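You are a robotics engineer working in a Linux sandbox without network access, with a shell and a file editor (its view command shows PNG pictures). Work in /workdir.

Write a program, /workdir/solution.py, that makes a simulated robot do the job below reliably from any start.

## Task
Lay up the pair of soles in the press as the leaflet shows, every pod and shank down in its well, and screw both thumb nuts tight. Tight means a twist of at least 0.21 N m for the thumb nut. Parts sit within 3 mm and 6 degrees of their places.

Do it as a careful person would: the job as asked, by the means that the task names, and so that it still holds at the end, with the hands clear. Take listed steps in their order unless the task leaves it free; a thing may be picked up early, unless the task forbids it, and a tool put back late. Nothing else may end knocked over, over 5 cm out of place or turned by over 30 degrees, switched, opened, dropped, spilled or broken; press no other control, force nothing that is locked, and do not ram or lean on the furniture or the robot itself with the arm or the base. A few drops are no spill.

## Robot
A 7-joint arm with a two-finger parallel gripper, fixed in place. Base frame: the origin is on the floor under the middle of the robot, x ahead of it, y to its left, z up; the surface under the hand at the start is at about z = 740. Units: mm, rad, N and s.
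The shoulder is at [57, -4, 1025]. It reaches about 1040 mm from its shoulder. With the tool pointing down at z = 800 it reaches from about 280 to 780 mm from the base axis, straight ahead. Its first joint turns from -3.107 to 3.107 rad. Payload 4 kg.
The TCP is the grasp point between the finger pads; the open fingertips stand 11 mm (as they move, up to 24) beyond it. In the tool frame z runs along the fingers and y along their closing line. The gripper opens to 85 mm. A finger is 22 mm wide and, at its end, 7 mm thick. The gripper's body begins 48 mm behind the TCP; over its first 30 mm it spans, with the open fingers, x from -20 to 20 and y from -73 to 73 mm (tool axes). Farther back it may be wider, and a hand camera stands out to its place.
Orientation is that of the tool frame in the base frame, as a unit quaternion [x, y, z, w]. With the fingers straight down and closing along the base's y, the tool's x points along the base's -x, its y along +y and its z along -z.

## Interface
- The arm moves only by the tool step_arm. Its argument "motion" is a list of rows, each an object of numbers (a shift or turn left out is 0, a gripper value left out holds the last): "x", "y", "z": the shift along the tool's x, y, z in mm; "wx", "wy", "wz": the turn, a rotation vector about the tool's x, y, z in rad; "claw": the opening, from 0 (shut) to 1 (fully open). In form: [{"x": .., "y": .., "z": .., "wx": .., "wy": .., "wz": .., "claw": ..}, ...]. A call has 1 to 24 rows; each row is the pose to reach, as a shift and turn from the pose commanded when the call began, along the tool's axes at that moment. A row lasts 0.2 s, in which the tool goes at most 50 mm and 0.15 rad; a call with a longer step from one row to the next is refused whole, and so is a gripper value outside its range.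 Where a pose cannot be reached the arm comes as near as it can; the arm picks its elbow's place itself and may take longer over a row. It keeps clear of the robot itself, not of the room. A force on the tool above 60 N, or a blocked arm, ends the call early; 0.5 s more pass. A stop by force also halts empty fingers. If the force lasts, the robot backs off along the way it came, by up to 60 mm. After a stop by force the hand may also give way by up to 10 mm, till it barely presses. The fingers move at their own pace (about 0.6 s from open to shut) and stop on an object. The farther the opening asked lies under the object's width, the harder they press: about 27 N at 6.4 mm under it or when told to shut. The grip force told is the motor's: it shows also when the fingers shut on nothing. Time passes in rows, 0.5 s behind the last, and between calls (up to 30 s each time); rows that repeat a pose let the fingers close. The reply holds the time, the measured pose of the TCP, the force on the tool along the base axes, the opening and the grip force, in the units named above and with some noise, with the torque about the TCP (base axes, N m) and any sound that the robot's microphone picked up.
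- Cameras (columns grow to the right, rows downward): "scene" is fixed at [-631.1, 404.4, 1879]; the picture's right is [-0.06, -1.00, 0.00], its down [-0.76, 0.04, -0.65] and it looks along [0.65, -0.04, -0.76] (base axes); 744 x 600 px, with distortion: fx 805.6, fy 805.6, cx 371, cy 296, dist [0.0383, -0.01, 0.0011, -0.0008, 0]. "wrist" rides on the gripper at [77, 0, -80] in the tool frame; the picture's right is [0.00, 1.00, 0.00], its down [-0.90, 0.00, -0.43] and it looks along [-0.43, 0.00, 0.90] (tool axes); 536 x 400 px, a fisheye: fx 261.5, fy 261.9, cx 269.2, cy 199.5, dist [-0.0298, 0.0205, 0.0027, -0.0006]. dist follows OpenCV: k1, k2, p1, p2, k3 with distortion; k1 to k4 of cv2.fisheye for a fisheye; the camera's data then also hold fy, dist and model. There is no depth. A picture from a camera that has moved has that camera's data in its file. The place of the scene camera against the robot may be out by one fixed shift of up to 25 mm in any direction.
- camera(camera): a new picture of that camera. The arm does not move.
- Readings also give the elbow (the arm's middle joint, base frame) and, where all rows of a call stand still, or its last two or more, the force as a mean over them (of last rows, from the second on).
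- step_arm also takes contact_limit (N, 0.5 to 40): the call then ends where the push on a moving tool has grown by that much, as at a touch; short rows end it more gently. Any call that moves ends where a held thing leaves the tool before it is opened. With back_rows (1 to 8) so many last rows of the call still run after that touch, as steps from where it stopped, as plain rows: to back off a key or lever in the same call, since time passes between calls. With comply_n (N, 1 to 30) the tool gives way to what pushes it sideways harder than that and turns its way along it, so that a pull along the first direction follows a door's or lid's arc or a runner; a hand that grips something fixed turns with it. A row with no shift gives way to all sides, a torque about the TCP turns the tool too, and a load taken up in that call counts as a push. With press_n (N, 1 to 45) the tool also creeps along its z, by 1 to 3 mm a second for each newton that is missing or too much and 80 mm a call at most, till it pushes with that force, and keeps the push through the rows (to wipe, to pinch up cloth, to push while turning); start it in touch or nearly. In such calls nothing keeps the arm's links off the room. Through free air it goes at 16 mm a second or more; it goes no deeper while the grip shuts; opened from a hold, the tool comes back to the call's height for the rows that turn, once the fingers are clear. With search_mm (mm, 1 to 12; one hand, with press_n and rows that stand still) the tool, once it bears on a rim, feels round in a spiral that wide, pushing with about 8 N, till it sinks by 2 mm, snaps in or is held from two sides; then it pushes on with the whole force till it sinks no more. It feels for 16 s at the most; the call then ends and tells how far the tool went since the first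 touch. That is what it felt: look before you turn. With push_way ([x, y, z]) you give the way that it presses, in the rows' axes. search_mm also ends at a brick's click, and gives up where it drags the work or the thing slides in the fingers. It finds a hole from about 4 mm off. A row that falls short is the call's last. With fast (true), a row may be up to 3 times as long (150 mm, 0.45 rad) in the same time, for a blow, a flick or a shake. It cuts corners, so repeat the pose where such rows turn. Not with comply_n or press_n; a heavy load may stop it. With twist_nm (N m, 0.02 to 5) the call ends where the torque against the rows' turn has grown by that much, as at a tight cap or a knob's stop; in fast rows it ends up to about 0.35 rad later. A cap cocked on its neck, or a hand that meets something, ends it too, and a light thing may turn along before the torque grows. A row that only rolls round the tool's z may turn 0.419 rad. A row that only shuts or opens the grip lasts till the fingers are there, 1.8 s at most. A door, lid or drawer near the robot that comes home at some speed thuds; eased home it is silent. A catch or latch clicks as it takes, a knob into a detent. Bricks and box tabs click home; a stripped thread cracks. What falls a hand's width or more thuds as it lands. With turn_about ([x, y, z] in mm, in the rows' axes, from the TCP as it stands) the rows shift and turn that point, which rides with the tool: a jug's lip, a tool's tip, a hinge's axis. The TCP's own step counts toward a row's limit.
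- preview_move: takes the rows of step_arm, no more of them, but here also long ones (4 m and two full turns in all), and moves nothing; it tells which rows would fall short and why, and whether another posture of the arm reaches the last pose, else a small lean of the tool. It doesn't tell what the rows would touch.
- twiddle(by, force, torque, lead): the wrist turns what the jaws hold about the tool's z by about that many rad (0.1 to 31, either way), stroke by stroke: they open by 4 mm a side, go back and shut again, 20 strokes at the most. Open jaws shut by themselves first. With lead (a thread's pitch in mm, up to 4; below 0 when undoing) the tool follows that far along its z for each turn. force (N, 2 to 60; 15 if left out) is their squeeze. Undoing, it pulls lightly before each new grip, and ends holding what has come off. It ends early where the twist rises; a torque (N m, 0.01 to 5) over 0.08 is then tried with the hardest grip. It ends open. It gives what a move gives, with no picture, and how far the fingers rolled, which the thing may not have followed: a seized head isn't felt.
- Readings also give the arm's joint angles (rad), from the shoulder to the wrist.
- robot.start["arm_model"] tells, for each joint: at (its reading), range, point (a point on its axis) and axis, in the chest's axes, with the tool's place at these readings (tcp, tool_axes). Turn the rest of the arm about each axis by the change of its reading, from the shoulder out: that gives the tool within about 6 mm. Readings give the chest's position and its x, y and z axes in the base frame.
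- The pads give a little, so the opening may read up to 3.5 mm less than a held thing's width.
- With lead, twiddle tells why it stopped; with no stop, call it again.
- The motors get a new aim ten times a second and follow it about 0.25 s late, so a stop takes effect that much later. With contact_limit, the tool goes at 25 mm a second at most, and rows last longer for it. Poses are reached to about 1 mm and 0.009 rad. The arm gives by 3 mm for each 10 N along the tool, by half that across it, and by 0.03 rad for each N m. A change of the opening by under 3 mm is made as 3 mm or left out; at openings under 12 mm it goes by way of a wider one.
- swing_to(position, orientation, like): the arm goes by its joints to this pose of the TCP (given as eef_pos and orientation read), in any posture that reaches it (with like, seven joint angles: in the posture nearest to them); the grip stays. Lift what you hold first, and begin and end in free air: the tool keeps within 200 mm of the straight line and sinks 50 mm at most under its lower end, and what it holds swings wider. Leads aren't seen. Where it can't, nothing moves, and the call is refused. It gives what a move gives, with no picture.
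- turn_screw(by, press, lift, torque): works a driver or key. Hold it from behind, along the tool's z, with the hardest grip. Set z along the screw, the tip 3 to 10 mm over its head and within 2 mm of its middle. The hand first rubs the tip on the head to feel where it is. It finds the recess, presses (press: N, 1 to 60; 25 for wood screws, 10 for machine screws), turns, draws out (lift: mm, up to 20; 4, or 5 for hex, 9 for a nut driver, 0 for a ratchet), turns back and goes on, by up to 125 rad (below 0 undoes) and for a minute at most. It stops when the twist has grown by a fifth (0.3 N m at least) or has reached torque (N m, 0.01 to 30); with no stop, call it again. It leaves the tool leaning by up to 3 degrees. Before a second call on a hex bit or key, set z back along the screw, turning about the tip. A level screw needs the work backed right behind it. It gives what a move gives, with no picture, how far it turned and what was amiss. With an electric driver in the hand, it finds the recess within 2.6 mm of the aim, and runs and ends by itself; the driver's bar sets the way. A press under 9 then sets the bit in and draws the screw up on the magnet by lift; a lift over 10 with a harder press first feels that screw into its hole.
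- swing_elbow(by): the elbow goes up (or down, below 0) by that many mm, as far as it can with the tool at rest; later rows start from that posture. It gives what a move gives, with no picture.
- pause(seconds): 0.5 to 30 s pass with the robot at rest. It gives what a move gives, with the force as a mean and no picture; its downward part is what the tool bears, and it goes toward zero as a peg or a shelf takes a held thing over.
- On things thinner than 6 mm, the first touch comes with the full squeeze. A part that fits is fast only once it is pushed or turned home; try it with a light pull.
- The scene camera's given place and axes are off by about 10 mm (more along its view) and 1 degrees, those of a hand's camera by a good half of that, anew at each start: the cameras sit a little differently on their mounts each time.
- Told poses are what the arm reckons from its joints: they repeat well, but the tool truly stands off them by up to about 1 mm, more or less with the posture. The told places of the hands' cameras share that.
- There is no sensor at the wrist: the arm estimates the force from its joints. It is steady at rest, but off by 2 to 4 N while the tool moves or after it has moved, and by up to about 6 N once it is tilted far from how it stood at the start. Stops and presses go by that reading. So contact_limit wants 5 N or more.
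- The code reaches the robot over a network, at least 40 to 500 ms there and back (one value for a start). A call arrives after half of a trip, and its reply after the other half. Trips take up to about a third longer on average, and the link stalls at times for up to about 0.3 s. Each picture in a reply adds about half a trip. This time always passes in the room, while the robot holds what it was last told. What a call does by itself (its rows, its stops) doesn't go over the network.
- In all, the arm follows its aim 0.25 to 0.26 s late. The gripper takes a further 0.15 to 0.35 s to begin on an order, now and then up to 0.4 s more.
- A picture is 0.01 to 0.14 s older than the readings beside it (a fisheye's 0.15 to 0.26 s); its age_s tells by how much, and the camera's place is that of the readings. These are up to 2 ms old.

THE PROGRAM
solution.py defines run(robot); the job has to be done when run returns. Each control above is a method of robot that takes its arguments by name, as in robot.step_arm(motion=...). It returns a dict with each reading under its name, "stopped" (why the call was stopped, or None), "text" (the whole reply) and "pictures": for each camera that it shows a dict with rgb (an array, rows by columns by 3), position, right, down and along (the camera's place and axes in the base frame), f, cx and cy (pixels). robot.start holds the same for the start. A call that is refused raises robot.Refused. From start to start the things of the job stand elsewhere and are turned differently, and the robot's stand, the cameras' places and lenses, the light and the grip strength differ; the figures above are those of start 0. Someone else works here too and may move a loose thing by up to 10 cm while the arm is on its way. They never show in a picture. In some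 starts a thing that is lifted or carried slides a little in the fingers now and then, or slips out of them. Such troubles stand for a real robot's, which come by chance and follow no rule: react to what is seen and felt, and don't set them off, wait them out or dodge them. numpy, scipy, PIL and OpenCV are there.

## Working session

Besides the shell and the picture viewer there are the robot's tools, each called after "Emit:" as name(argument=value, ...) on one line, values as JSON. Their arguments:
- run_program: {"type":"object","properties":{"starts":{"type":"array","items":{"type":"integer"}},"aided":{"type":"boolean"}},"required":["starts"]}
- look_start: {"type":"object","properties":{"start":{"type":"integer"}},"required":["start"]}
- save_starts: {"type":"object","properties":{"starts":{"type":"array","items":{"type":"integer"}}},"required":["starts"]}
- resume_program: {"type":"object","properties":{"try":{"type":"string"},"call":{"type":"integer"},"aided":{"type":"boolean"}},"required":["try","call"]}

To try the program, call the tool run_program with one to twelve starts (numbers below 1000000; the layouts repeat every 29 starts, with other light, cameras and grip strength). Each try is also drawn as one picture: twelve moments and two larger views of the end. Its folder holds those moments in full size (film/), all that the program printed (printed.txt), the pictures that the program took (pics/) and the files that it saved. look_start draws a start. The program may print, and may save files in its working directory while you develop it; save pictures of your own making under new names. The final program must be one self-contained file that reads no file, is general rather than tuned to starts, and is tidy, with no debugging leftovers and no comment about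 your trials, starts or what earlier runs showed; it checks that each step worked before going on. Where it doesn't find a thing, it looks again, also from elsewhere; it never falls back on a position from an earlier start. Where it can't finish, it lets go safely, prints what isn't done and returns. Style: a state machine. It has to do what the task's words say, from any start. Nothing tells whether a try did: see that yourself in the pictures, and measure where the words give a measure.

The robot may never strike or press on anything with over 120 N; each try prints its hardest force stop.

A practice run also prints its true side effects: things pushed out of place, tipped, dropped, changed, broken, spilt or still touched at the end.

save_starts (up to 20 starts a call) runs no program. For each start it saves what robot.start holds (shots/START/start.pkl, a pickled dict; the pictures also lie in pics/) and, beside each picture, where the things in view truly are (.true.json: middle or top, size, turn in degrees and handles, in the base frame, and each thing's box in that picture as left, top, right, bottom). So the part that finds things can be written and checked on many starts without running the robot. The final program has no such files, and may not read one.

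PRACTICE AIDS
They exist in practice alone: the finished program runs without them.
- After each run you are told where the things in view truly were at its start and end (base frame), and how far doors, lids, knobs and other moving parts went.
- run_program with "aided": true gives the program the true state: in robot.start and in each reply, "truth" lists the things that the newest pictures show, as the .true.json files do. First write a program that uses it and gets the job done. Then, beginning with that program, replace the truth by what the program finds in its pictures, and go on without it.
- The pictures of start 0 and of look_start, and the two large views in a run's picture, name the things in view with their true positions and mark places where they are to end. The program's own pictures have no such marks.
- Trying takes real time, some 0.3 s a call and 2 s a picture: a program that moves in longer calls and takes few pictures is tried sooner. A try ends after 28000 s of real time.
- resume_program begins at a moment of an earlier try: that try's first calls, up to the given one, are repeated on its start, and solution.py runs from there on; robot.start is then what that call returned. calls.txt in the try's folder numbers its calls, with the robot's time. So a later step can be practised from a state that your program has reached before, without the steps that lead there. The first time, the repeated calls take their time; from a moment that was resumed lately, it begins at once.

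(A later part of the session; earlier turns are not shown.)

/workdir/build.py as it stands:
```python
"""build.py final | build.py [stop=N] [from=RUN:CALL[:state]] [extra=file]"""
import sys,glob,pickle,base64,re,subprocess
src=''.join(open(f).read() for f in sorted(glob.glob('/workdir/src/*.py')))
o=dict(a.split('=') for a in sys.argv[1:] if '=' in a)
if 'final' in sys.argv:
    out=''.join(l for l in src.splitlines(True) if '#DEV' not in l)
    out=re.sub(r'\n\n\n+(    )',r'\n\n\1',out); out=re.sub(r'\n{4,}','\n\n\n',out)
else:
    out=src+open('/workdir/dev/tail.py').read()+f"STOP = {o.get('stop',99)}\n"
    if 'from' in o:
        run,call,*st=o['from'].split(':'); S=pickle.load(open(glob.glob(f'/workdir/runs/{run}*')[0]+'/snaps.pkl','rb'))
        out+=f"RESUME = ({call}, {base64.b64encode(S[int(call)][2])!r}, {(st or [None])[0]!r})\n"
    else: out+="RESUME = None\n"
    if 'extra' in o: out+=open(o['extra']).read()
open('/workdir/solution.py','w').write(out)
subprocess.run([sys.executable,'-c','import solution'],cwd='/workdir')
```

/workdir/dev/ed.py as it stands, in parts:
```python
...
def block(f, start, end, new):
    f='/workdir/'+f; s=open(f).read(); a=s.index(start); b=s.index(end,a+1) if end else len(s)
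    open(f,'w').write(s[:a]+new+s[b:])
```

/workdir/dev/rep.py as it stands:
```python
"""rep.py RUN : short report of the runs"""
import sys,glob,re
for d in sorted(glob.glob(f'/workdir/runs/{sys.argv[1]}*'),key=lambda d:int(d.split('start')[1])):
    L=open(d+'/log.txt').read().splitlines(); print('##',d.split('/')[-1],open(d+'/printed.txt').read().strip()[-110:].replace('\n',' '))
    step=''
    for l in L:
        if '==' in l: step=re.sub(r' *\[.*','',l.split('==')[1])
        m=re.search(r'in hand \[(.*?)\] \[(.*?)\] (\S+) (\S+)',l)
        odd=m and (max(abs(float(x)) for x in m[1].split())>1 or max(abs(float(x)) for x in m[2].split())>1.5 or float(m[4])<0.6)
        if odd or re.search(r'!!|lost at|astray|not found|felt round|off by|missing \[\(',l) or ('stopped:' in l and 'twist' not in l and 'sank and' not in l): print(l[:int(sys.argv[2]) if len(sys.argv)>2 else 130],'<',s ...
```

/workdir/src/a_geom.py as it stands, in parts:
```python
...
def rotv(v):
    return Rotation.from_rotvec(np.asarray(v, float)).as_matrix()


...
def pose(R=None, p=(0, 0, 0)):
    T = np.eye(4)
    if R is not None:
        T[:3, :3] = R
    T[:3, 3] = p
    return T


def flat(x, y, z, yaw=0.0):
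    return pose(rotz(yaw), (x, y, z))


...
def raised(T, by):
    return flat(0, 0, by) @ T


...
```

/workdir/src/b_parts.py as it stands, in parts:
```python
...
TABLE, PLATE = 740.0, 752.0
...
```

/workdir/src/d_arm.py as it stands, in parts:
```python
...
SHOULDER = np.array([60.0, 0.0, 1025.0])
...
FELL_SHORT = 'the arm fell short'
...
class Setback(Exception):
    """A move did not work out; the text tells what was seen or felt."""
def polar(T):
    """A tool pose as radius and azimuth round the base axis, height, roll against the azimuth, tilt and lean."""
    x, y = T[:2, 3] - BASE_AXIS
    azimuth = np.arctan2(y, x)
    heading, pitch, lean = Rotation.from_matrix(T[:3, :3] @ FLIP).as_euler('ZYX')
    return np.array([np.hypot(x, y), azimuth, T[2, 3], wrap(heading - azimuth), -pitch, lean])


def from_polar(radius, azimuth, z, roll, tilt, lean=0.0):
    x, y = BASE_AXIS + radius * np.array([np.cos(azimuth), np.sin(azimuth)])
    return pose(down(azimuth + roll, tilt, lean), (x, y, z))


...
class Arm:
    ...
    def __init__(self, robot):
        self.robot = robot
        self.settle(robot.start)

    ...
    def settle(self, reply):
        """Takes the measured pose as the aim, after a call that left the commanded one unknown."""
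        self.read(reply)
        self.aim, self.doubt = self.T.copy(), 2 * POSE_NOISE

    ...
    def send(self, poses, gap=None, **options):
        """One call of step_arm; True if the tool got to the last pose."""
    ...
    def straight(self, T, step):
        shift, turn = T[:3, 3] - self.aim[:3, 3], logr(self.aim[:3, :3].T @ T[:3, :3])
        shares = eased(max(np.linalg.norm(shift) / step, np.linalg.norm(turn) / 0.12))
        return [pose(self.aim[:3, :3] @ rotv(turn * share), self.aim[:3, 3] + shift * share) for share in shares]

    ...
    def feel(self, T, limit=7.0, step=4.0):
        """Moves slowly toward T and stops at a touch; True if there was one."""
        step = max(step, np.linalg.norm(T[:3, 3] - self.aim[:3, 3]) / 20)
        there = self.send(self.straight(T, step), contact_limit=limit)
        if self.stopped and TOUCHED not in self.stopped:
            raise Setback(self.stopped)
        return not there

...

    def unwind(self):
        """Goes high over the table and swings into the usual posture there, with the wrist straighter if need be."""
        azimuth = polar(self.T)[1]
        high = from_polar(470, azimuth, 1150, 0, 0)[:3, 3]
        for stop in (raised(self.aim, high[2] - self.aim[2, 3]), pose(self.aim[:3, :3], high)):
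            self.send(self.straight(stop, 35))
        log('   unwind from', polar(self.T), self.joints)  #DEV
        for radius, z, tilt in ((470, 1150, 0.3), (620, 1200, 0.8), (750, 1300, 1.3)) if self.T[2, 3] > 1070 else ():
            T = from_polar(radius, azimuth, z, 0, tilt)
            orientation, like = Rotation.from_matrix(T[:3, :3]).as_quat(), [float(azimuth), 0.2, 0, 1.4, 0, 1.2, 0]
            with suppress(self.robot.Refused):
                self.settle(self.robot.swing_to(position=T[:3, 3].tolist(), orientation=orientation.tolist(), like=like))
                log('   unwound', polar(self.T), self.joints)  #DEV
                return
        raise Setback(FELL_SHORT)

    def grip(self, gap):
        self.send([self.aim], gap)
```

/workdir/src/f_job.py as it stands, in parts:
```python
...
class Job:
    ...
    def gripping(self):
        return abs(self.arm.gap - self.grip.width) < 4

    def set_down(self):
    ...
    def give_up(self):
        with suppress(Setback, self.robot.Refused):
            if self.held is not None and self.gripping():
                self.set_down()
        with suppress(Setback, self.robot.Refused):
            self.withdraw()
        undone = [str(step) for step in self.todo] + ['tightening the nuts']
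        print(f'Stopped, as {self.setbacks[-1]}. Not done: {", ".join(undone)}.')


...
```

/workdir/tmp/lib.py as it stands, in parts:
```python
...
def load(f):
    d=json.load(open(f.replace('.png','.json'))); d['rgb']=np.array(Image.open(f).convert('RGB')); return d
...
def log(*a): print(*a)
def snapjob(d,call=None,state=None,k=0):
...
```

```bash
cd /workdir && python - <<'E'
from dev.ed import *
block('src/d_arm.py', "    def unwind(self):", "    def grip(self, gap):", '''    def tool_at(self, joints):
        model, T = self.model, flat(0, 0, SHOULDER[2])
        for point, axis, turn in zip(np.array(model['point']), np.array(model['axis']), joints - model['at']):
            T = T @ pose(rotv(axis * turn), point) @ flat(*-point)
        return T @ pose(np.transpose(model['tool_axes']), model['tcp'])

    def unwind(self):
        """Goes high over the table and swings into the usual posture, a little at a time."""
        azimuth = polar(self.T)[1]
        high = from_polar(470, azimuth, 1150, 0, 0)[:3, 3]
        for stop in (raised(self.aim, high[2] - self.aim[2, 3]), pose(self.aim[:3, :3], high)):
            self.send(self.straight(stop, 35))
        log('   unwind from', polar(self.T), self.joints)  #DEV
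        for joints in np.linspace(self.joints, [azimuth, 0.2, 0, 1.4, 0, 1.2, 0], 7)[1:]:
            T = self.tool_at(joints)
            if T[2, 3] < 1050:
                raise Setback(FELL_SHORT)
            orientation = Rotation.from_matrix(T[:3, :3]).as_quat().tolist()
            self.settle(self.robot.swing_to(position=T[:3, 3].tolist(), orientation=orientation, like=joints.tolist()))
            log('   unwound', polar(self.T), self.joints)  #DEV

''')
sub('src/d_arm.py', "        self.robot = robot\n        self.settle(robot.start)", "        self.robot, self.model = robot, robot.start['arm_model']\n        self.settle(robot.start)")
sub('src/f_job.py', """                self.set_down()
        with suppress""", """                self.set_down()
        with suppress(Setback, self.robot.Refused):
            if self.held is not None and self.gripping():
                self.arm.feel(raised(self.arm.aim, TABLE - (self.arm.T @ self.held)[2, 3]))
        with suppress""")
E
cat > tmp/t61.py <<'E'
from lib import *
job=snapjob('/workdir/runs/036_start2',state='recover',k=1)
job.arm.model=pickle.load(open('/workdir/shots/2/start.pkl','rb'))['arm_model']
print(polar(job.arm.T))
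for j in np.linspace(job.arm.joints,[0.25,0.2,0,1.4,0,1.2,0],7): print(j,polar(job.arm.tool_at(j)))
open('/workdir/dev/model.py','w').write('Arm.model = %r\n'%job.arm.model)
E
cd tmp; python t61.py; cd ..; python build.py from=035_start2:526 extra=dev/model.py
```

```text
[ 468.087    0.254 1148.5     -0.416   -0.121    0.008]
[ 0.757  0.674  1.351  0.942  2.436 -2.049 -3.06 ] [ 468.336    0.253 1148.785   -0.417   -0.121    0.008]
[ 0.672  0.595  1.126  1.018  2.03  -1.507 -2.55 ] [ 646.621    0.344 1189.652   -0.034    0.551    0.33 ]
[ 0.588  0.516  0.901  1.095  1.624 -0.966 -2.04 ] [ 758.079    0.331 1337.198    0.04     1.267    0.306]
[ 0.504  0.437  0.675  1.171  1.218 -0.425 -1.53 ] [ 782.852    0.19  1442.304   -2.812    1.49     2.936]
[ 0.419  0.358  0.45   1.247  0.812  0.117 -1.02 ] [ 761.536    0.037 1395.515   -0.793    1.486    0.652]
[ 0.334  0.279  0.225  1.324  0.406  0.659 -0.51 ] [ 672.899    0.029 1245.567   -0.134    0.966   -0.099]
[0.25 0.2  0.   1.4  0.   1.2  0.  ] [ 501.467    0.253 1136.656   -0.003    0.342    0.   ]
```

Emit:
resume_program(try="035_start2", call=526, aided=true)

```text
start 2: the program ran to its end; ended at 1581 s after 64 calls; force stops 0; side effects: none; picture: runs/037_start2/film.png
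truly, at the start (base frame, mm): left outsole middle [325.0, 533.0, 744.0], turned -43.0 degrees; left midsole middle [727.0, 184.0, 748.0], turned -45.0 degrees; left press board middle [136.0, 748.0, 752.0], turned 112.0 degrees; yellow heel pod middle [160.0, 422.0, 745.0], turned -75.0 degrees; red ball pod middle [101.0, 461.0, 745.0], turned -56.0 degrees; green small pod middle [23.0, 542.0, 745.0], turned 157.0 degrees; green small pod middle [41.0, 599.0, 745.0], turned -3.0 degrees; white arch shank middle [114.0, 538.0, 745.0], turned 136.0 degrees; right outsole middle [616.0, 247.0, 744.0], turned -47.0 degrees; right midsole middle [237.0, 637.0, 748.0], turned 127.0 degrees; right press board middle [880.0, 126.0, 752.0], turned 100.0 degrees; yellow heel pod middle [500.0, 91.0, 745.0], turned -79.0 degrees; red ball pod middle [757.0, -82.0, 745.0], turned 104.0 degrees; green small pod middle [492.0, 171.0, 745.0], turned -12.0 degrees; green small pod middle [610.0, -56.0, 745.0], turned 58.0 degrees; white arch shank middle [534.0, 42.0, 745.0], turned -53.0 degrees
truly, at the end (base frame, mm): left outsole middle [428.0, 428.0, 756.0], turned -45.0 degrees; left midsole middle [427.0, 428.0, 768.0], turned -45.0 degrees; left press board middle [427.0, 428.0, 789.0], turned -45.0 degrees; right outsole middle [505.0, 350.0, 756.0], turned -45.0 degrees; right midsole middle [505.0, 350.0, 768.0], turned -45.0 degrees; right press board middle [504.0, 350.0, 789.0], turned -45.0 degrees; red clamp bar middle [461.0, 382.0, 807.0], turned -45.0 degrees; thumb nut middle [376.0, 467.0, 819.0], turned -151.0 degrees; thumb nut middle [544.0, 299.0, 819.0], turned 166.0 degrees; leaflet middle [625.0, 574.0, 873.0], turned -44.0 degrees
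Done: the soles are laid up and both nuts are tight.
```

```bash
cd /workdir && cut -c1-220 runs/037_start2/log.txt | head -60
```

```text
  0    off by [ 42.27   0.28 334.65  -0.     0.    -0.01] 086.1]
out of reach, approached as far as the arm can: row 2 (row 2: joint 7 at its end (1 is at the shoulder); short by 12.0 mm and 0.017 rad)
joints allow a turn about the tool's z of: [0.0, -6.109]
chest position: [-0.1, 0.1, 1024.8]
chest axes: [[1.0, 0.0, 0.0], [0.0, 1.0, 0.0], [0.0, 0.0, 1.0]]
  0    unwind from [ 467.56    0.26 1148.4    -0.42   -0.12    0.01] [ 0.76  0.67  1.35  0.94  2.44 -2.05 -3.06]
  0    unwound [ 646.42    0.35 1189.3    -0.04    0.55    0.33] [ 0.67  0.59  1.11  1.02  2.04 -1.5  -2.55]
  0    unwound [ 758.19    0.34 1336.7     0.04    1.27    0.3 ] [ 0.58  0.51  0.87  1.1   1.64 -0.95 -2.04]
  0    unwound [ 782.51    0.19 1442.4    -2.86    1.49    2.98] [ 0.5   0.43  0.66  1.17  1.22 -0.42 -1.52]
  0 !! setback in recover it found no way there; nothing moved
  0    off by [-3.16  6.31 44.95  0.01  0.    0.01] 3.9]
out of reach, approached as far as the arm can: row 10 (row 10: joint 4 at its end (1 is at the shoulder); short by 10.0 mm and 0.0 rad)
joints allow a turn about the tool's z of: [5.061, -2.793]
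chest position: [-0.1, 0.1, 1024.8]
chest axes: [[1.0, 0.0, 0.0], [0.0, 1.0, 0.0], [0.0, 0.0, 1.0]]
  0    unwind from [ 515.5     0.19 1150.4    -2.79    1.49    2.92] [-0.76  0.51 -1.01  2.53  0.17 -1.27  0.35]
  0    unwound [ 568.5     0.22 1085.7     0.24    1.39   -0.1 ] [-0.58  0.45 -0.81  2.34  0.15 -0.87  0.27]
  0 !! setback in recover the arm fell short
  0    unwind from [ 469.8     0.22 1150.1     0.24    1.39   -0.09] [-0.92 -0.08 -0.79  2.48  0.72 -0.81 -0.49]
  0    unwound [ 514.34    0.1  1152.4     0.37    1.27   -0.26] [-0.76 -0.03 -0.69  2.3   0.59 -0.48 -0.4 ]
  0    unwound [ 545.8     0.03 1149.3     0.3     1.12   -0.25] [-0.71  0.02 -0.7   2.11  0.43 -0.13 -0.27]
  0    unwound [ 558.91    0.01 1139.8     0.2     0.95   -0.19] [-0.35  0.06 -0.39  1.94  0.38  0.19 -0.26]
  0    unwound [ 554.89    0.03 1130.3     0.11    0.76   -0.13] [-0.16  0.11 -0.27  1.76  0.26  0.53 -0.18]
  0    unwound [ 533.83    0.1  1127.      0.03    0.55   -0.06] [ 0.02  0.15 -0.14  1.58  0.11  0.86 -0.08]
  0    unwound [ 501.63    0.22 1136.6    -0.      0.34    0.  ] [ 0.2   0.2  -0.03  1.4   0.01  1.2  -0.  ]
  0    set down at [  -1.8 -300.1  -12.     0.     0.  -104.8]
  1    in hand [ 0.01 -0.22  0.04] [0.01 0.02 0.  ] 0.76 0.84
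  1 == thumb nut (right) [  -1.8 -300.1  -12.     0.     0.  -104.8] r 639.41
  3    confirm [  -0.9 -298.5  -12.     0.     0.  -104.8] ([-1.2, -298.6, -12.0, 0.0, 0.0, -104.8], 0.99)
  4    shut 29.6 43.6 moved [0.38 0.17 0.  ] 0.76 0.96 [0.74 2.17] J [ 1.08 -0.19]
  4    goal cost 0.01 -15.
  5    in hand [-0.04 -0.02  0.01] [0.01 0.19 0.  ] 0.75 0.94
  5    seat 6.97 [ 0.2  -0.44  6.97 -0.06  0.17 -0.19] [-0.8  0.   4.8]
  5    twiddle 12 0.06 12.01 5 None 44.4
  5    twiddle 12 0.06 12.01 5 None 44.
  5    twiddle 10.16 0.06 10.16 4 None 44.
  6    lies [-0.56  0.15  0.32  0.  ] 1. 0.81
  7    stopped: the twist at the wrist rose to the torque asked for force [-2.2 -1.1  0.8] z 842.0
  7    twiddle 8 0.06 2.65 3 None 44.4
  8    stopped: the twist at the wrist rose to the torque asked for force [-0.7 -0.9 -0.2] z 841.5
  8    twiddle 8 0.3 3.82 4 None 44.
  9    stopped: the twist at the wrist rose to the torque asked for force [-0.8 -1.6  2.5] z 842.0
  9    twiddle 8 0.3 0.35 2 None 45.2
 10    stopped: the twist at the wrist rose to the torque asked for force [ 0.7 -2.9  2.4] z 842.4
 10    twiddle 8 0.26 0.02 2 None 44.8
```

```bash
cd /workdir && python - <<'E'
from dev.ed import *
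sub('src/d_arm.py', """            self.settle(self.robot.swing_to(position=T[:3, 3].tolist(), orientation=orientation, like=joints.tolist()))
            log(""", """            with suppress(self.robot.Refused):
                self.settle(self.robot.swing_to(position=T[:3, 3].tolist(), orientation=orientation, like=joints.tolist()))
            log(""")
E
OMP_NUM_THREADS=1 OPENBLAS_NUM_THREADS=1 timeout 500 python tmp/sim.py 0 1 2>&1 | tail -5; python build.py
```

```text
11 1 FAIL bar the hand cannot get at it [-143.8  -68.7   92.4] r=408
```

Emit:
run_program(starts=[100,101,102,103,104,105,106,107,108,109,110,111])

```text
start 100: the program ran to its end; ended at 1152 s after 434 calls; force stops 0; side effects: none; picture: runs/038_start100/film.png
truly, at the start (base frame, mm): left outsole middle [600.0, 362.0, 744.0], turned -89.0 degrees; left midsole middle [678.0, -166.0, 748.0], turned 90.0 degrees; left press board middle [638.0, 585.0, 752.0], turned -92.0 degrees; yellow heel pod middle [430.0, 457.0, 745.0], turned 176.0 degrees; red ball pod middle [495.0, 581.0, 745.0], turned -19.0 degrees; green small pod middle [399.0, 647.0, 745.0], turned -117.0 degrees; green small pod middle [743.0, 671.0, 745.0], turned -150.0 degrees; white arch shank middle [414.0, 571.0, 745.0], turned -124.0 degrees; right outsole middle [557.0, -61.0, 744.0], turned -96.0 degrees; right midsole middle [587.0, 475.0, 748.0], turned -90.0 degrees; right press board middle [623.0, -350.0, 752.0], turned 139.0 degrees; yellow heel pod middle [395.0, -58.0, 745.0], turned -57.0 degrees; red ball pod middle [401.0, -275.0, 745.0], turned -66.0 degrees; green small pod middle [463.0, -311.0, 745.0], turned -76.0 degrees; green small pod middle [507.0, -198.0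, 745.0], turned 95.0 degrees; white arch shank middle [408.0, -380.0, 745.0], turned 130.0 degrees
truly, at the end (base frame, mm): left outsole middle [604.0, 200.0, 756.0], turned -90.0 degrees; left midsole middle [604.0, 200.0, 768.0], turned -90.0 degrees; left press board middle [605.0, 200.0, 789.0], turned -90.0 degrees; right outsole middle [605.0, 90.0, 756.0], turned -90.0 degrees; right midsole middle [604.0, 90.0, 768.0], turned -90.0 degrees; right press board middle [604.0, 90.0, 789.0], turned -90.0 degrees; red clamp bar middle [596.0, 145.0, 807.0], turned -90.0 degrees; thumb nut middle [596.0, 264.0, 819.0], turned 74.0 degrees; thumb nut middle [596.0, 26.0, 819.0], turned -144.0 degrees; leaflet middle [899.0, 144.0, 873.0], turned -82.0 degrees
Done: the soles are laid up and both nuts are tight.

start 101: the program ran to its end; ended at 1231 s after 426 calls; force stops 0; side effects: none; picture: runs/038_start101/film.png
truly, at the start (base frame, mm): left outsole middle [621.0, 246.0, 744.0], turned -90.0 degrees; left midsole middle [714.0, -269.0, 748.0], turned -88.0 degrees; left press board middle [708.0, 560.0, 752.0], turned -86.0 degrees; yellow heel pod middle [481.0, 463.0, 745.0], turned 104.0 degrees; red ball pod middle [463.0, 519.0, 745.0], turned -60.0 degrees; green small pod middle [465.0, 363.0, 745.0], turned 16.0 degrees; green small pod middle [422.0, 282.0, 745.0], turned -95.0 degrees; white arch shank middle [551.0, 461.0, 745.0], turned -61.0 degrees; right outsole middle [682.0, -168.0, 744.0], turned -88.0 degrees; right midsole middle [644.0, 376.0, 748.0], turned -91.0 degrees; right press board middle [765.0, -458.0, 752.0], turned 65.0 degrees; yellow heel pod middle [493.0, -104.0, 745.0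], turned 98.0 degrees; red ball pod middle [423.0, -141.0, 745.0], turned -8.0 degrees; green small pod middle [522.0, -225.0, 745.0], turned 36.0 degrees; green small pod middle [458.0, -420.0, 745.0], turned 23.0 degrees; white arch shank middle [459.0, -218.0, 745.0], turned -127.0 degrees
truly, at the end (base frame, mm): left outsole middle [654.0, 100.0, 756.0], turned -90.0 degrees; left midsole middle [653.0, 100.0, 768.0], turned -90.0 degrees; left press board middle [655.0, 101.0, 789.0], turned -90.0 degrees; right outsole middle [654.0, -10.0, 756.0], turned -90.0 degrees; right midsole middle [653.0, -10.0, 768.0], turned -90.0 degrees; right press board middle [653.0, -10.0, 789.0], turned -90.0 degrees; red clamp bar middle [645.0, 45.0, 807.0], turned -90.0 degrees; thumb nut middle [646.0, 164.0, 819.0], turned 100.0 degrees; thumb nut middle [646.0, -74.0, 819.0], turned -123.0 degrees; leaflet middle [952.0, 135.0, 873.0], turned -86.0 degrees
Done: the soles are laid up and both nuts are tight.

start 102: the program ran to its end; ended at 1226 s after 400 calls; force stops 0; side effects: none; picture: runs/038_start102/film.png
truly, at the start (base frame, mm): left outsole middle [235.0, 513.0, 744.0], turned -38.0 degrees; left midsole middle [623.0, 166.0, 748.0], turned -45.0 degrees; left press board middle [46.0, 738.0, 752.0], turned -134.0 degrees; yellow heel pod middle [22.0, 645.0, 745.0], turned -35.0 degrees; red ball pod middle [133.0, 387.0, 745.0], turned -151.0 degrees; green small pod middle [-52.0, 611.0, 745.0], turned 63.0 degrees; green small pod middle [-89.0, 579.0, 745.0], turned -110.0 degrees; white arch shank middle [15.0, 437.0, 745.0], turned 41.0 degrees; right outsole middle [567.0, 253.0, 744.0], turned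 -42.0 degrees; right midsole middle [116.0, 552.0, 748.0], turned -45.0 degrees; right press board middle [779.0, 62.0, 752.0], turned 22.0 degrees; yellow heel pod middle [402.0, 109.0, 745.0], turned 89.0 degrees; red ball pod middle [256.0, 333.0, 745.0], turned -128.0 degrees; green small pod middle [416.0, 185.0, 745.0], turned 10.0 degrees; green small pod middle [580.0, -100.0, 745.0], turned -158.0 degrees; white arch shank middle [569.0, -7.0, 745.0], turned 162.0 degrees
truly, at the end (base frame, mm): left outsole middle [356.0, 428.0, 756.0], turned -46.0 degrees; left midsole middle [356.0, 429.0, 768.0], turned -45.0 degrees; left press board middle [356.0, 428.0, 789.0], turned -45.0 degrees; right outsole middle [434.0, 350.0, 756.0], turned -45.0 degrees; right midsole middle [435.0, 350.0, 768.0], turned -45.0 degrees; right press board middle [434.0, 349.0, 789.0], turned -45.0 degrees; red clamp bar middle [390.0, 382.0, 807.0], turned -45.0 degrees; thumb nut middle [305.0, 467.0, 819.0], turned -75.0 degrees; thumb nut middle [474.0, 299.0, 819.0], turned 161.0 degrees; leaflet middle [585.0, 599.0, 873.0], turned -55.0 degrees
Done: the soles are laid up and both nuts are tight.

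start 103: the program ran to its end; ended at 1127 s after 408 calls; force stops 0; side effects: none; picture: runs/038_start103/film.png
truly, at the start (base frame, mm): left outsole middle [610.0, 201.0, 744.0], turned -88.0 degrees; left midsole middle [605.0, -323.0, 748.0], turned -92.0 degrees; left press board middle [673.0, 469.0, 752.0], turned -61.0 degrees; yellow heel pod middle [513.0, 298.0, 745.0], turned 5.0 degrees; red ball pod middle [488.0, 532.0, 745.0], turned 49.0 degrees; green small pod middle [460.0, 410.0, 745.0], turned 171.0 degrees; green small pod middle [436.0, 347.0, 745.0], turned -142.0 degrees; white arch shank middle [426.0, 285.0, 745.0], turned -30.0 degrees; right outsole middle [605.0, -214.0, 744.0], turned -94.0 degrees; right midsole middle [771.0, 305.0, 748.0], turned 86.0 degrees; right press board middle [746.0, -483.0, 752.0], turned -123.0 degrees; yellow heel pod middle [450.0, -283.0, 745.0], turned 71.0 degrees; red ball pod middle [464.0, -434.0, 745.0], turned -64.0 degrees; green small pod middle [414.0, -177.0, 745.0], turned 92.0 degrees; green small pod middle [371.0, -292.0, 745.0], turned -127.0 degrees; white arch shank middle [505.0, -501.0, 745.0], turned -179.0 degrees
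truly, at the end (base frame, mm): left outsole middle [605.0, 50.0, 756.0], turned -90.0 degrees; left midsole middle [605.0, 50.0, 768.0], turned -90.0 degrees; left press board middle [604.0, 51.0, 789.0], turned -90.0 degrees; right outsole middle [604.0, -59.0, 756.0], turned -90.0 degrees; right midsole middle [605.0, -60.0, 768.0], turned -90.0 degrees; right press board middle [604.0, -60.0, 789.0], turned -89.0 degrees; red clamp bar middle [595.0, -4.0, 807.0], turned 90.0 degrees; thumb nut middle [596.0, 114.0, 819.0], turned -164.0 degrees; thumb nut middle [596.0, -124.0, 819.0], turned 106.0 degrees; leaflet middle [887.0, -31.0, 873.0], turned -87.0 degrees
Done: the soles are laid up and both nuts are tight.

start 104: the program ran to its end; ended at 1420 s after 406 calls; force stops 0; side effects: none; picture: runs/038_start104/film.png
truly, at the start (base frame, mm): left outsole middle [306.0, 595.0, 744.0], turned -42.0 degrees; left midsole middle [625.0, 167.0, 748.0], turned -46.0 degrees; left press board middle [85.0, 767.0, 752.0], turned 111.0 degrees; yellow heel pod middle [132.0, 432.0, 745.0], turned -142.0 degrees; red ball pod middle [163.0, 296.0, 745.0], turned -58.0 degrees; green small pod middle [4.0, 477.0, 745.0], turned -100.0 degrees; green small pod middle [183.0, 368.0, 745.0], turned -30.0 degrees; white arch shank middle [-31.0, 667.0, 745.0], turned -129.0 degrees; right outsole middle [533.0, 222.0, 744.0], turned -49.0 degrees; right midsole middle [139.0, 605.0, 748.0], turned -55.0 degrees; right press board middle [701.0, 91.0, 752.0], turned -46.0 degrees; yellow heel pod middle [462.0, 79.0, 745.0], turned 143.0 degrees; red ball pod middle [556.0, 31.0, 745.0], turned 57.0 degrees; green small pod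 middle [676.0, -52.0, 745.0], turned 98.0 degrees; green small pod middle [405.0, 106.0, 745.0], turned -73.0 degrees; white arch shank middle [870.0, 126.0, 745.0], turned -91.0 degrees
truly, at the end (base frame, mm): left outsole middle [356.0, 427.0, 756.0], turned -45.0 degrees; left midsole middle [356.0, 426.0, 768.0], turned -45.0 degrees; left press board middle [357.0, 428.0, 789.0], turned -45.0 degrees; right outsole middle [434.0, 350.0, 756.0], turned -45.0 degrees; right midsole middle [434.0, 349.0, 768.0], turned -45.0 degrees; right press board middle [434.0, 349.0, 789.0], turned -45.0 degrees; red clamp bar middle [390.0, 384.0, 807.0], turned 135.0 degrees; thumb nut middle [305.0, 467.0, 819.0], turned -88.0 degrees; thumb nut middle [474.0, 299.0, 819.0], turned -139.0 degrees; leaflet middle [572.0, 660.0, 873.0], turned -48.0 degrees
Done: the soles are laid up and both nuts are tight.

start 105: the program ran to its end; ended at 1314 s after 449 calls; force stops 0; side effects: none; picture: runs/038_start105/film.png
truly, at the start (base frame, mm): left outsole middle [587.0, 355.0, 744.0], turned -84.0 degrees; left midsole middle [595.0, -180.0, 748.0], turned -93.0 degrees; left press board middle [560.0, 572.0, 752.0], turned -89.0 degrees; yellow heel pod middle [571.0, 716.0, 745.0], turned -139.0 degrees; red ball pod middle [328.0, 601.0, 745.0], turned -107.0 degrees; green small pod middle [492.0, 652.0, 745.0], turned -47.0 degrees; green small pod middle [429.0, 657.0, 745.0], turned 46.0 degrees; white arch shank middle [375.0, 531.0, 745.0], turned -110.0 degrees; right outsole middle [587.0, -57.0, 744.0], turned -101.0 degrees; right midsole middle [575.0, 476.0, 748.0], turned -90.0 degrees; right press board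 middle [560.0, -282.0, 752.0], turned -91.0 degrees; yellow heel pod middle [410.0, -315.0, 745.0], turned 142.0 degrees; red ball pod middle [587.0, -401.0, 745.0], turned 123.0 degrees; green small pod middle [416.0, 15.0, 745.0], turned -102.0 degrees; green small pod middle [436.0, -396.0, 745.0], turned 104.0 degrees; white arch shank middle [371.0, -99.0, 745.0], turned 48.0 degrees
truly, at the end (base frame, mm): left outsole middle [554.0, 199.0, 756.0], turned -90.0 degrees; left midsole middle [554.0, 200.0, 768.0], turned -90.0 degrees; left press board middle [555.0, 200.0, 789.0], turned -90.0 degrees; right outsole middle [554.0, 90.0, 756.0], turned -90.0 degrees; right midsole middle [553.0, 89.0, 768.0], turned -90.0 degrees; right press board middle [554.0, 90.0, 789.0], turned -90.0 degrees; red clamp bar middle [546.0, 145.0, 807.0], turned -90.0 degrees; thumb nut middle [546.0, 264.0, 819.0], turned 14.0 degrees; thumb nut middle [546.0, 26.0, 819.0], turned 69.0 degrees; leaflet middle [865.0, 68.0, 873.0], turned -89.0 degrees
Done: the soles are laid up and both nuts are tight.

start 106: the program ran to its end; ended at 1150 s after 391 calls; force stops 0; side effects: none; picture: runs/038_start106/film.png
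truly, at the start (base frame, mm): left outsole middle [560.0, 257.0, 744.0], turned -89.0 degrees; left midsole middle [560.0, -274.0, 748.0], turned -91.0 degrees; left press board middle [699.0, 539.0, 752.0], turned 123.0 degrees; yellow heel pod middle [346.0, 282.0, 745.0], turned -84.0 degrees; red ball pod middle [453.0, 545.0, 745.0], turned -55.0 degrees; green small pod middle [422.0, 214.0, 745.0], turned -111.0 degrees; green small pod middle [403.0, 284.0, 745.0], turned -145.0 degrees; white arch shank middle [397.0, 439.0, 745.0], turned 0.0 degrees; right outsole middle [547.0, -165.0, 744.0], turned -97.0 degrees; right midsole middle [557.0, 384.0, 748.0], turned -88.0 degrees; right press board middle [510.0, -453.0, 752.0], turned 47.0 degrees; yellow heel pod middle [339.0, -184.0, 745.0], turned -83.0 degrees; red ball pod middle [350.0, -273.0, 745.0], turned -165.0 degrees; green small pod middle [336.0, -377.0, 745.0], turned 140.0 degrees; green small pod middle [416.0, -279.0, 745.0], turned 127.0 degrees; white arch shank middle [404.0, -193.0, 745.0], turned -6.0 degrees
truly, at the end (base frame, mm): left outsole middle [555.0, 100.0, 756.0], turned -90.0 degrees; left midsole middle [555.0, 100.0, 768.0], turned -90.0 degrees; left press board middle [555.0, 100.0, 789.0], turned -90.0 degrees; right outsole middle [554.0, -10.0, 756.0], turned -90.0 degrees; right midsole middle [554.0, -10.0, 768.0], turned -90.0 degrees; right press board middle [555.0, -10.0, 789.0], turned -90.0 degrees; red clamp bar middle [547.0, 46.0, 807.0], turned -90.0 degrees; thumb nut middle [546.0, 164.0, 819.0], turned -152.0 degrees; thumb nut middle [546.0, -74.0, 819.0], turned -94.0 degrees; leaflet middle [819.0, -34.0, 873.0], turned -83.0 degrees
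Done: the soles are laid up and both nuts are tight.

start 107: the program ran to its end; ended at 1192 s after 417 calls; force stops 0; side effects: none; picture: runs/038_start107/film.png
truly, at the start (base frame, mm): left outsole middle [621.0, 300.0, 744.0], turned -84.0 degrees; left midsole middle [492.0, -239.0, 748.0], turned -98.0 degrees; left press board middle [610.0, 522.0, 752.0], turned -89.0 degrees; yellow heel pod middle [400.0, 477.0, 745.0], turned 151.0 degrees; red ball pod middle [418.0, 545.0, 745.0], turned 129.0 degrees; green small pod middle [446.0, 607.0, 745.0], turned -128.0 degrees; green small pod middle [540.0, 640.0, 745.0], turned 37.0 degrees; white arch shank middle [396.0, 389.0, 745.0], turned -113.0 degrees; right outsole middle [653.0, -115.0, 744.0], turned -93.0 degrees; right midsole middle [594.0, 410.0, 748.0], turned -89.0 degrees; right press board middle [719.0, -361.0, 752.0], turned 94.0 degrees; yellow heel pod middle [357.0, 34.0, 745.0], turned 91.0 degrees; red ball pod middle [448.0, -393.0, 745.0], turned -161.0 degrees; green small pod middle [410.0, -341.0, 745.0], turned -31.0 degrees; green small pod middle [539.0, -319.0, 745.0], turned -94.0 degrees; white arch shank middle [457.0, -135.0, 745.0], turned -86.0 degrees
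truly, at the end (base frame, mm): left outsole middle [605.0, 150.0, 756.0], turned -90.0 degrees; left midsole middle [604.0, 151.0, 768.0], turned -90.0 degrees; left press board middle [605.0, 151.0, 789.0], turned -90.0 degrees; right outsole middle [604.0, 41.0, 756.0], turned -90.0 degrees; right midsole middle [605.0, 40.0, 768.0], turned -90.0 degrees; right press board middle [604.0, 39.0, 789.0], turned -90.0 degrees; red clamp bar middle [596.0, 94.0, 807.0], turned -90.0 degrees; thumb nut middle [596.0, 214.0, 819.0], turned -42.0 degrees; thumb nut middle [596.0, -24.0, 819.0], turned -145.0 degrees; leaflet middle [894.0, 107.0, 873.0], turned -89.0 degrees
Done: the soles are laid up and both nuts are tight.

start 108: the program ran to its end; ended at 1207 s after 378 calls; force stops 0; side effects: none; picture: runs/038_start108/film.png
truly, at the start (base frame, mm): left outsole middle [474.0, 338.0, 744.0], turned -105.0 degrees; left midsole middle [473.0, -174.0, 748.0], turned -91.0 degrees; left press board middle [546.0, 637.0, 752.0], turned -3.0 degrees; yellow heel pod middle [272.0, 423.0, 745.0], turned -146.0 degrees; red ball pod middle [441.0, 553.0, 745.0], turned -47.0 degrees; green small pod middle [347.0, 615.0, 745.0], turned -121.0 degrees; green small pod middle [354.0, 570.0, 745.0], turned -158.0 degrees; white arch shank middle [345.0, 471.0, 745.0], turned -68.0 degrees; right outsole middle [534.0, -67.0, 744.0], turned -86.0 degrees; right midsole middle [522.0, 470.0, 748.0], turned -91.0 degrees; right press board middle [547.0, -347.0, 752.0], turned 169.0 degrees; yellow heel pod middle [317.0, -151.0, 745.0], turned -105.0 degrees; red ball pod middle [359.0, -313.0, 745.0], turned 59.0 degrees; green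 small pod middle [385.0, -381.0, 745.0], turned 179.0 degrees; green small pod middle [400.0, -253.0, 745.0], turned -130.0 degrees; white arch shank middle [291.0, -382.0, 745.0], turned -18.0 degrees
truly, at the end (base frame, mm): left outsole middle [504.0, 200.0, 756.0], turned -90.0 degrees; left midsole middle [504.0, 200.0, 768.0], turned -90.0 degrees; left press board middle [504.0, 200.0, 789.0], turned -90.0 degrees; right outsole middle [504.0, 90.0, 756.0], turned -90.0 degrees; right midsole middle [505.0, 90.0, 768.0], turned -90.0 degrees; right press board middle [504.0, 90.0, 789.0], turned -90.0 degrees; red clamp bar middle [496.0, 145.0, 807.0], turned -90.0 degrees; thumb nut middle [496.0, 26.0, 819.0], turned -132.0 degrees; thumb nut middle [496.0, 264.0, 819.0], turned 43.0 degrees; leaflet middle [792.0, 112.0, 873.0], turned -79.0 degrees
Done: the soles are laid up and both nuts are tight.

start 109: the program ran to its end; ended at 1451 s after 473 calls; force stops 0; side effects: none; picture: runs/038_start109/film.png
truly, at the start (base frame, mm): left outsole middle [511.0, 244.0, 744.0], turned 86.0 degrees; left midsole middle [592.0, -263.0, 748.0], turned -87.0 degrees; left press board middle [578.0, 496.0, 752.0], turned -93.0 degrees; yellow heel pod middle [351.0, 233.0, 745.0], turned 168.0 degrees; red ball pod middle [503.0, 574.0, 745.0], turned 93.0 degrees; green small pod middle [380.0, 491.0, 745.0], turned 167.0 degrees; green small pod middle [350.0, 580.0, 745.0], turned 81.0 degrees; white arch shank middle [395.0, 394.0, 745.0], turned -19.0 degrees; right outsole middle [528.0, -159.0, 744.0], turned -92.0 degrees; right midsole middle [559.0, 361.0, 748.0], turned -90.0 degrees; right press board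 middle [572.0, -445.0, 752.0], turned 8.0 degrees; yellow heel pod middle [369.0, -331.0, 745.0], turned -171.0 degrees; red ball pod middle [345.0, -420.0, 745.0], turned 25.0 degrees; green small pod middle [341.0, -276.0, 745.0], turned -94.0 degrees; green small pod middle [434.0, -325.0, 745.0], turned -37.0 degrees; white arch shank middle [423.0, -438.0, 745.0], turned 140.0 degrees
truly, at the end (base frame, mm): left outsole middle [505.0, 100.0, 756.0], turned -90.0 degrees; left midsole middle [505.0, 99.0, 768.0], turned -90.0 degrees; left press board middle [505.0, 100.0, 789.0], turned -90.0 degrees; right outsole middle [505.0, -10.0, 756.0], turned -90.0 degrees; right midsole middle [503.0, -11.0, 768.0], turned -90.0 degrees; right press board middle [503.0, -10.0, 789.0], turned -90.0 degrees; red clamp bar middle [497.0, 46.0, 807.0], turned 90.0 degrees; thumb nut middle [496.0, 164.0, 819.0], turned 142.0 degrees; thumb nut middle [496.0, -74.0, 819.0], turned -155.0 degrees; leaflet middle [790.0, 38.0, 873.0], turned -91.0 degrees
Done: the soles are laid up and both nuts are tight.

start 110: the program ran to its end; ended at 1209 s after 433 calls; force stops 0; side effects: none; picture: runs/038_start110/film.png
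truly, at the start (base frame, mm): left outsole middle [566.0, 301.0, 744.0], turned -95.0 degrees; left midsole middle [581.0, -216.0, 748.0], turned -92.0 degrees; left press board middle [610.0, 526.0, 752.0], turned -89.0 degrees; yellow heel pod middle [363.0, 450.0, 745.0], turned -34.0 degrees; red ball pod middle [440.0, 543.0, 745.0], turned -116.0 degrees; green small pod middle [493.0, 634.0, 745.0], turned 173.0 degrees; green small pod middle [402.0, 384.0, 745.0], turned -119.0 degrees; white arch shank middle [417.0, 158.0, 745.0], turned 172.0 degrees; right outsole middle [531.0, -109.0, 744.0], turned -96.0 degrees; right midsole middle [541.0, 414.0, 748.0], turned -86.0 degrees; right press board middle [669.0, -355.0, 752.0], turned -75.0 degrees; yellow heel pod middle [479.0, -303.0, 745.0], turned 7.0 degrees; red ball pod middle [331.0, -197.0, 745.0], turned 86.0 degrees; green small pod middle [382.0, -119.0, 745.0], turned -134.0 degrees; green small pod middle [507.0, -429.0, 745.0], turned -138.0 degrees; white arch shank middle [395.0, -285.0, 745.0], turned 155.0 degrees
truly, at the end (base frame, mm): left outsole middle [555.0, 151.0, 756.0], turned -90.0 degrees; left midsole middle [555.0, 151.0, 768.0], turned -90.0 degrees; left press board middle [554.0, 151.0, 789.0], turned -90.0 degrees; right outsole middle [554.0, 41.0, 756.0], turned -90.0 degrees; right midsole middle [554.0, 41.0, 768.0], turned -90.0 degrees; right press board middle [553.0, 41.0, 789.0], turned -90.0 degrees; red clamp bar middle [546.0, 96.0, 807.0], turned 90.0 degrees; thumb nut middle [546.0, -24.0, 819.0], turned 59.0 degrees; thumb nut middle [546.0, 214.0, 819.0], turned 86.0 degrees; leaflet middle [829.0, 189.0, 873.0], turned -90.0 degrees
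Done: the soles are laid up and both nuts are tight.

start 111: the program ran to its end; ended at 1120 s after 380 calls; force stops 0; side effects: none; picture: runs/038_start111/film.png
truly, at the start (base frame, mm): left outsole middle [563.0, 205.0, 744.0], turned -83.0 degrees; left midsole middle [560.0, -324.0, 748.0], turned -91.0 degrees; left press board middle [550.0, 413.0, 752.0], turned -89.0 degrees; yellow heel pod middle [339.0, 304.0, 745.0], turned -16.0 degrees; red ball pod middle [354.0, 376.0, 745.0], turned -24.0 degrees; green small pod middle [378.0, 482.0, 745.0], turned -46.0 degrees; green small pod middle [458.0, 507.0, 745.0], turned -154.0 degrees; white arch shank middle [513.0, 508.0, 745.0], turned -21.0 degrees; right outsole middle [562.0, -209.0, 744.0], turned -95.0 degrees; right midsole middle [560.0, 314.0, 748.0], turned -89.0 degrees; right press board middle [589.0, -493.0, 752.0], turned 148.0 degrees; yellow heel pod middle [401.0, -322.0, 745.0], turned -111.0 degrees; red ball pod middle [444.0, -400.0, 745.0], turned 176.0 degrees; green small pod middle [374.0, -190.0, 745.0], turned 56.0 degrees; green small pod middle [361.0, -531.0, 745.0], turned 82.0 degrees; white arch shank middle [376.0, -394.0, 745.0], turned 179.0 degrees
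truly, at the end (base frame, mm): left outsole middle [554.0, 50.0, 756.0], turned -90.0 degrees; left midsole middle [554.0, 50.0, 768.0], turned -90.0 degrees; left press board middle [555.0, 50.0, 789.0], turned -90.0 degrees; right outsole middle [554.0, -60.0, 756.0], turned -90.0 degrees; right midsole middle [554.0, -60.0, 768.0], turned -90.0 degrees; right press board middle [554.0, -60.0, 789.0], turned -90.0 degrees; red clamp bar middle [546.0, -6.0, 807.0], turned -90.0 degrees; thumb nut middle [546.0, 114.0, 819.0], turned 60.0 degrees; thumb nut middle [546.0, -124.0, 819.0], turned 67.0 degrees; leaflet middle [868.0, -74.0, 873.0], turned -90.0 degrees
Done: the soles are laid up and both nuts are tight.
```

```bash
cd /workdir && python dev/rep.py 038 170 | head -150
```

```text
## 038_start100 Done: the soles are laid up and both nuts are tight.
 19 !! setback in pick the part is not under the hand <  outsole (right)
## 038_start101 Done: the soles are laid up and both nuts are tight.
 80    stopped: stopped in row 23: the held thing left the tool; the commanded pose is now the measured one force [ 0.   1.  -0.6] z 812.9 <  green small pod (right)
 80    off by [-10.44  46.09   4.82  -0.01  -0.     0.07]  <  green small pod (right)
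 80    stopped: stopped in row 23: the held thing left the tool; the commanded pose is now the measured one force [ 0.   1.  -0.6] z 812.9 <  green small pod (right)
 80 !! setback in carry stopped in row 23: the held thing left the tool; the commanded pose is now the measured one <  green small pod (right)
 80    lost at [  69.2 -104.6   33.    -0.4    0.2   -5. ] 13.2 <  green small pod (right)
 83    astray at ([62.2, -147.7, -8.8, -22.3, -39.0, 14.6], 0.94) ([60.0, -146.2, -13.3, -1.7, -7.2, 0.1], 0.94) <  green small pod (right)
 83 !! setback in seek the hand cannot get at it <  green small pod (right)
 86    astray at ([60.0, -146.5, -12.0, 0.0, 0.0, 7.4], 0.94) ([60.0, -146.5, -12.0, 0.0, 0.0, -2.4], 0.93) <  green small pod (right)
117    felt round [ 0.75  0.68 -1.39 -0.99  0.06 -1.54] <  bar
## 038_start102 Done: the soles are laid up and both nuts are tight.
108    felt round [-1.01  1.72  0.54 -0.18  1.81 -0.16] <  bar
## 038_start103 Done: the soles are laid up and both nuts are tight.
109    felt round [-1.64 -1.89  1.12  0.31  1.99 -0.07] <  bar
119    felt round [-0.64 -0.51  6.7   0.06 -0.01 -0.19] <  thumb nut (right)
## 038_start104 Done: the soles are laid up and both nuts are tight.
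104    in hand [-1.03  0.01 -0.04] [ 0.   -0.16  0.02] 0.44 1. <  bar
104    felt round [-1.37  1.15 -0.27 -0.39 -0.18  0.11] <  bar
117    stopped: it turns too hard, or the strokes slip, at about 0.26 N m force [ 1.1 -0.2  0.7] z 842.4 <  thumb nut (right)
117 !! setback in tighten it turns too hard, or the strokes slip, at about 0.26 N m <  thumb nut (right)
## 038_start105 Done: the soles are laid up and both nuts are tight.
 15    stopped: stopped in row 19: the held thing left the tool; the commanded pose is now the measured one force [1.3 1.3 1.7] z 824.7 <  outsole (left)
 15    off by [-82.42  -7.41 -15.08   0.02  -0.01  -0.09]  <  outsole (left)
 15    stopped: stopped in row 19: the held thing left the tool; the commanded pose is now the measured one force [1.3 1.3 1.7] z 824.7 <  outsole (left)
 15 !! setback in carry stopped in row 19: the held thing left the tool; the commanded pose is now the measured one <  outsole (left)
 15    lost at [-83.8  62.   47.7   0.1   0.3   5. ] 45.2 <  outsole (left)
 18    astray at ([-146.3, 100.8, -2.1, 0.0, 0.0, 32.3], 0.92) ([-146.3, 100.8, -2.1, 0.0, 0.0, 32.3], 0.92) <  outsole (left)
 25    in hand [-1.98 -1.63 -1.82] [-0.04  2.86 -2.72] 0.84 0.96 <  outsole (left)
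 40    in hand [-1.88  0.35 -2.35] [0.08 4.41 0.6 ] 0.89 0.98 <  midsole (right)
 50    in hand [-1.28 -0.08 -0.09] [0.   1.2  0.35] 0.68 0.98 <  shank (right)
 58 !! setback in pick the part is not under the hand <  yellow heel pod (right)
129    in hand [-2.62 -0.07  0.13] [0.01 0.39 0.  ] 0.76 0.77 <  thumb nut (left)
129    felt round [-2.13 -0.05  4.69 -0.38 -0.24  0.11] <  thumb nut (left)
134    felt round [-0.57  0.56  7.06 -0.19 -0.18  0.83] <  thumb nut (right)
## 038_start106 Done: the soles are laid up and both nuts are tight.
 54 !! setback in pick the part is not under the hand <  red ball pod (left)
 88    stopped: stopped in row 19: the held thing left the tool; the commanded pose is now the measured one force [ 0.   0.3 -2.3] z 802.3 <  press board (left)
 88    off by [ 0.43 -0.41 -0.18  0.   -0.    0.  ]  <  press board (left)
 88    stopped: stopped in row 19: the held thing left the tool; the commanded pose is now the measured one force [ 0.   0.3 -2.3] z 802.3 <  press board (left)
 88 !! setback in set_down stopped in row 19: the held thing left the tool; the commanded pose is now the measured one <  press board (left)
 88    lost at [ 21.3 406.1  13.4  -0.1  -0.  152.7] 26. <  press board (left)
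108    felt round [-0.48  0.1   7.01  0.39 -1.21 -0.35] <  thumb nut (left)
113    felt round [-1.13 -0.07  6.9  -0.04  0.2  -0.06] <  thumb nut (right)
## 038_start107 Done: the soles are laid up and both nuts are tight.
113    felt round [-0.91  0.21 -0.37  0.37 -0.09  0.87] <  bar
## 038_start108 Done: the soles are laid up and both nuts are tight.
## 038_start109 Done: the soles are laid up and both nuts are tight.
 16    in hand [-1.68 -1.43 -0.64] [ 0.03  1.25 -2.48] 0.81 0.96 <  outsole (left)
 20    stopped: stopped in row 10: the held thing left the tool; the commanded pose is now the measured one force [ 0.1 -0.3  0.4] z 856.8 <  outsole (right)
 20    off by [  1.95 132.93 -31.05  -0.     0.01   0.02]  <  outsole (right)
 20    stopped: stopped in row 10: the held thing left the tool; the commanded pose is now the measured one force [ 0.1 -0.3  0.4] z 856.8 <  outsole (right)
 20 !! setback in carry stopped in row 10: the held thing left the tool; the commanded pose is now the measured one <  outsole (right)
 20    lost at [  -7.9 -188.2   79.4   -0.    -0.3   -1.1] 44.9 <  outsole (right)
 23 !! setback in pick the part is not under the hand <  outsole (right)
 26    astray at ([51.2, -225.1, -12.0, 0.0, 0.0, 2.0], 0.95) ([51.2, -225.1, -12.0, 0.0, 0.0, 2.0], 0.95) <  outsole (right)
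 50 !! setback in tamp the part stands proud of its well <  shank (right)
 53    astray at ([-21.9, -61.4, 19.4, -3.9, -10.4, -179.1], 0.98) ([-21.9, -61.4, 19.4, 4.3, 10.2, 0.9], 0.98) <  shank (right)
 88 !! setback in pick the fingers did not shut on the part as planned <  green small pod (left)
 91    not found <  green small pod (left)
130    felt round [-2.06  0.17 -0.02  0.11 -0.1   0.03] <  bar
135    felt round [-0.62  0.44  6.52  0.41 -1.24 -0.01] <  thumb nut (left)
## 038_start110 Done: the soles are laid up and both nuts are tight.
 31    in hand [-1.39  0.73 -1.12] [0.06 1.69 1.11] 0.87 0.99 <  midsole (right)
 98    in hand [ 0.79  0.64 -1.36] [-0.22  5.1  -0.74] 0.65 0.74 <  press board (left)
 99    in hand [-2.15 -1.05 -2.45] [0.1  1.32 1.04] 0.65 0.83 <  press board (left)
113    felt round [-0.    1.46 -0.23 -0.2   0.38  0.02] <  bar
118    felt round [-1.48 -0.6   6.45 -0.32 -0.23 -0.18] <  thumb nut (left)
## 038_start111 Done: the soles are laid up and both nuts are tight.
110    felt round [-0.43  0.11  7.21  0.16  0.3   0.16] <  thumb nut (right)
```

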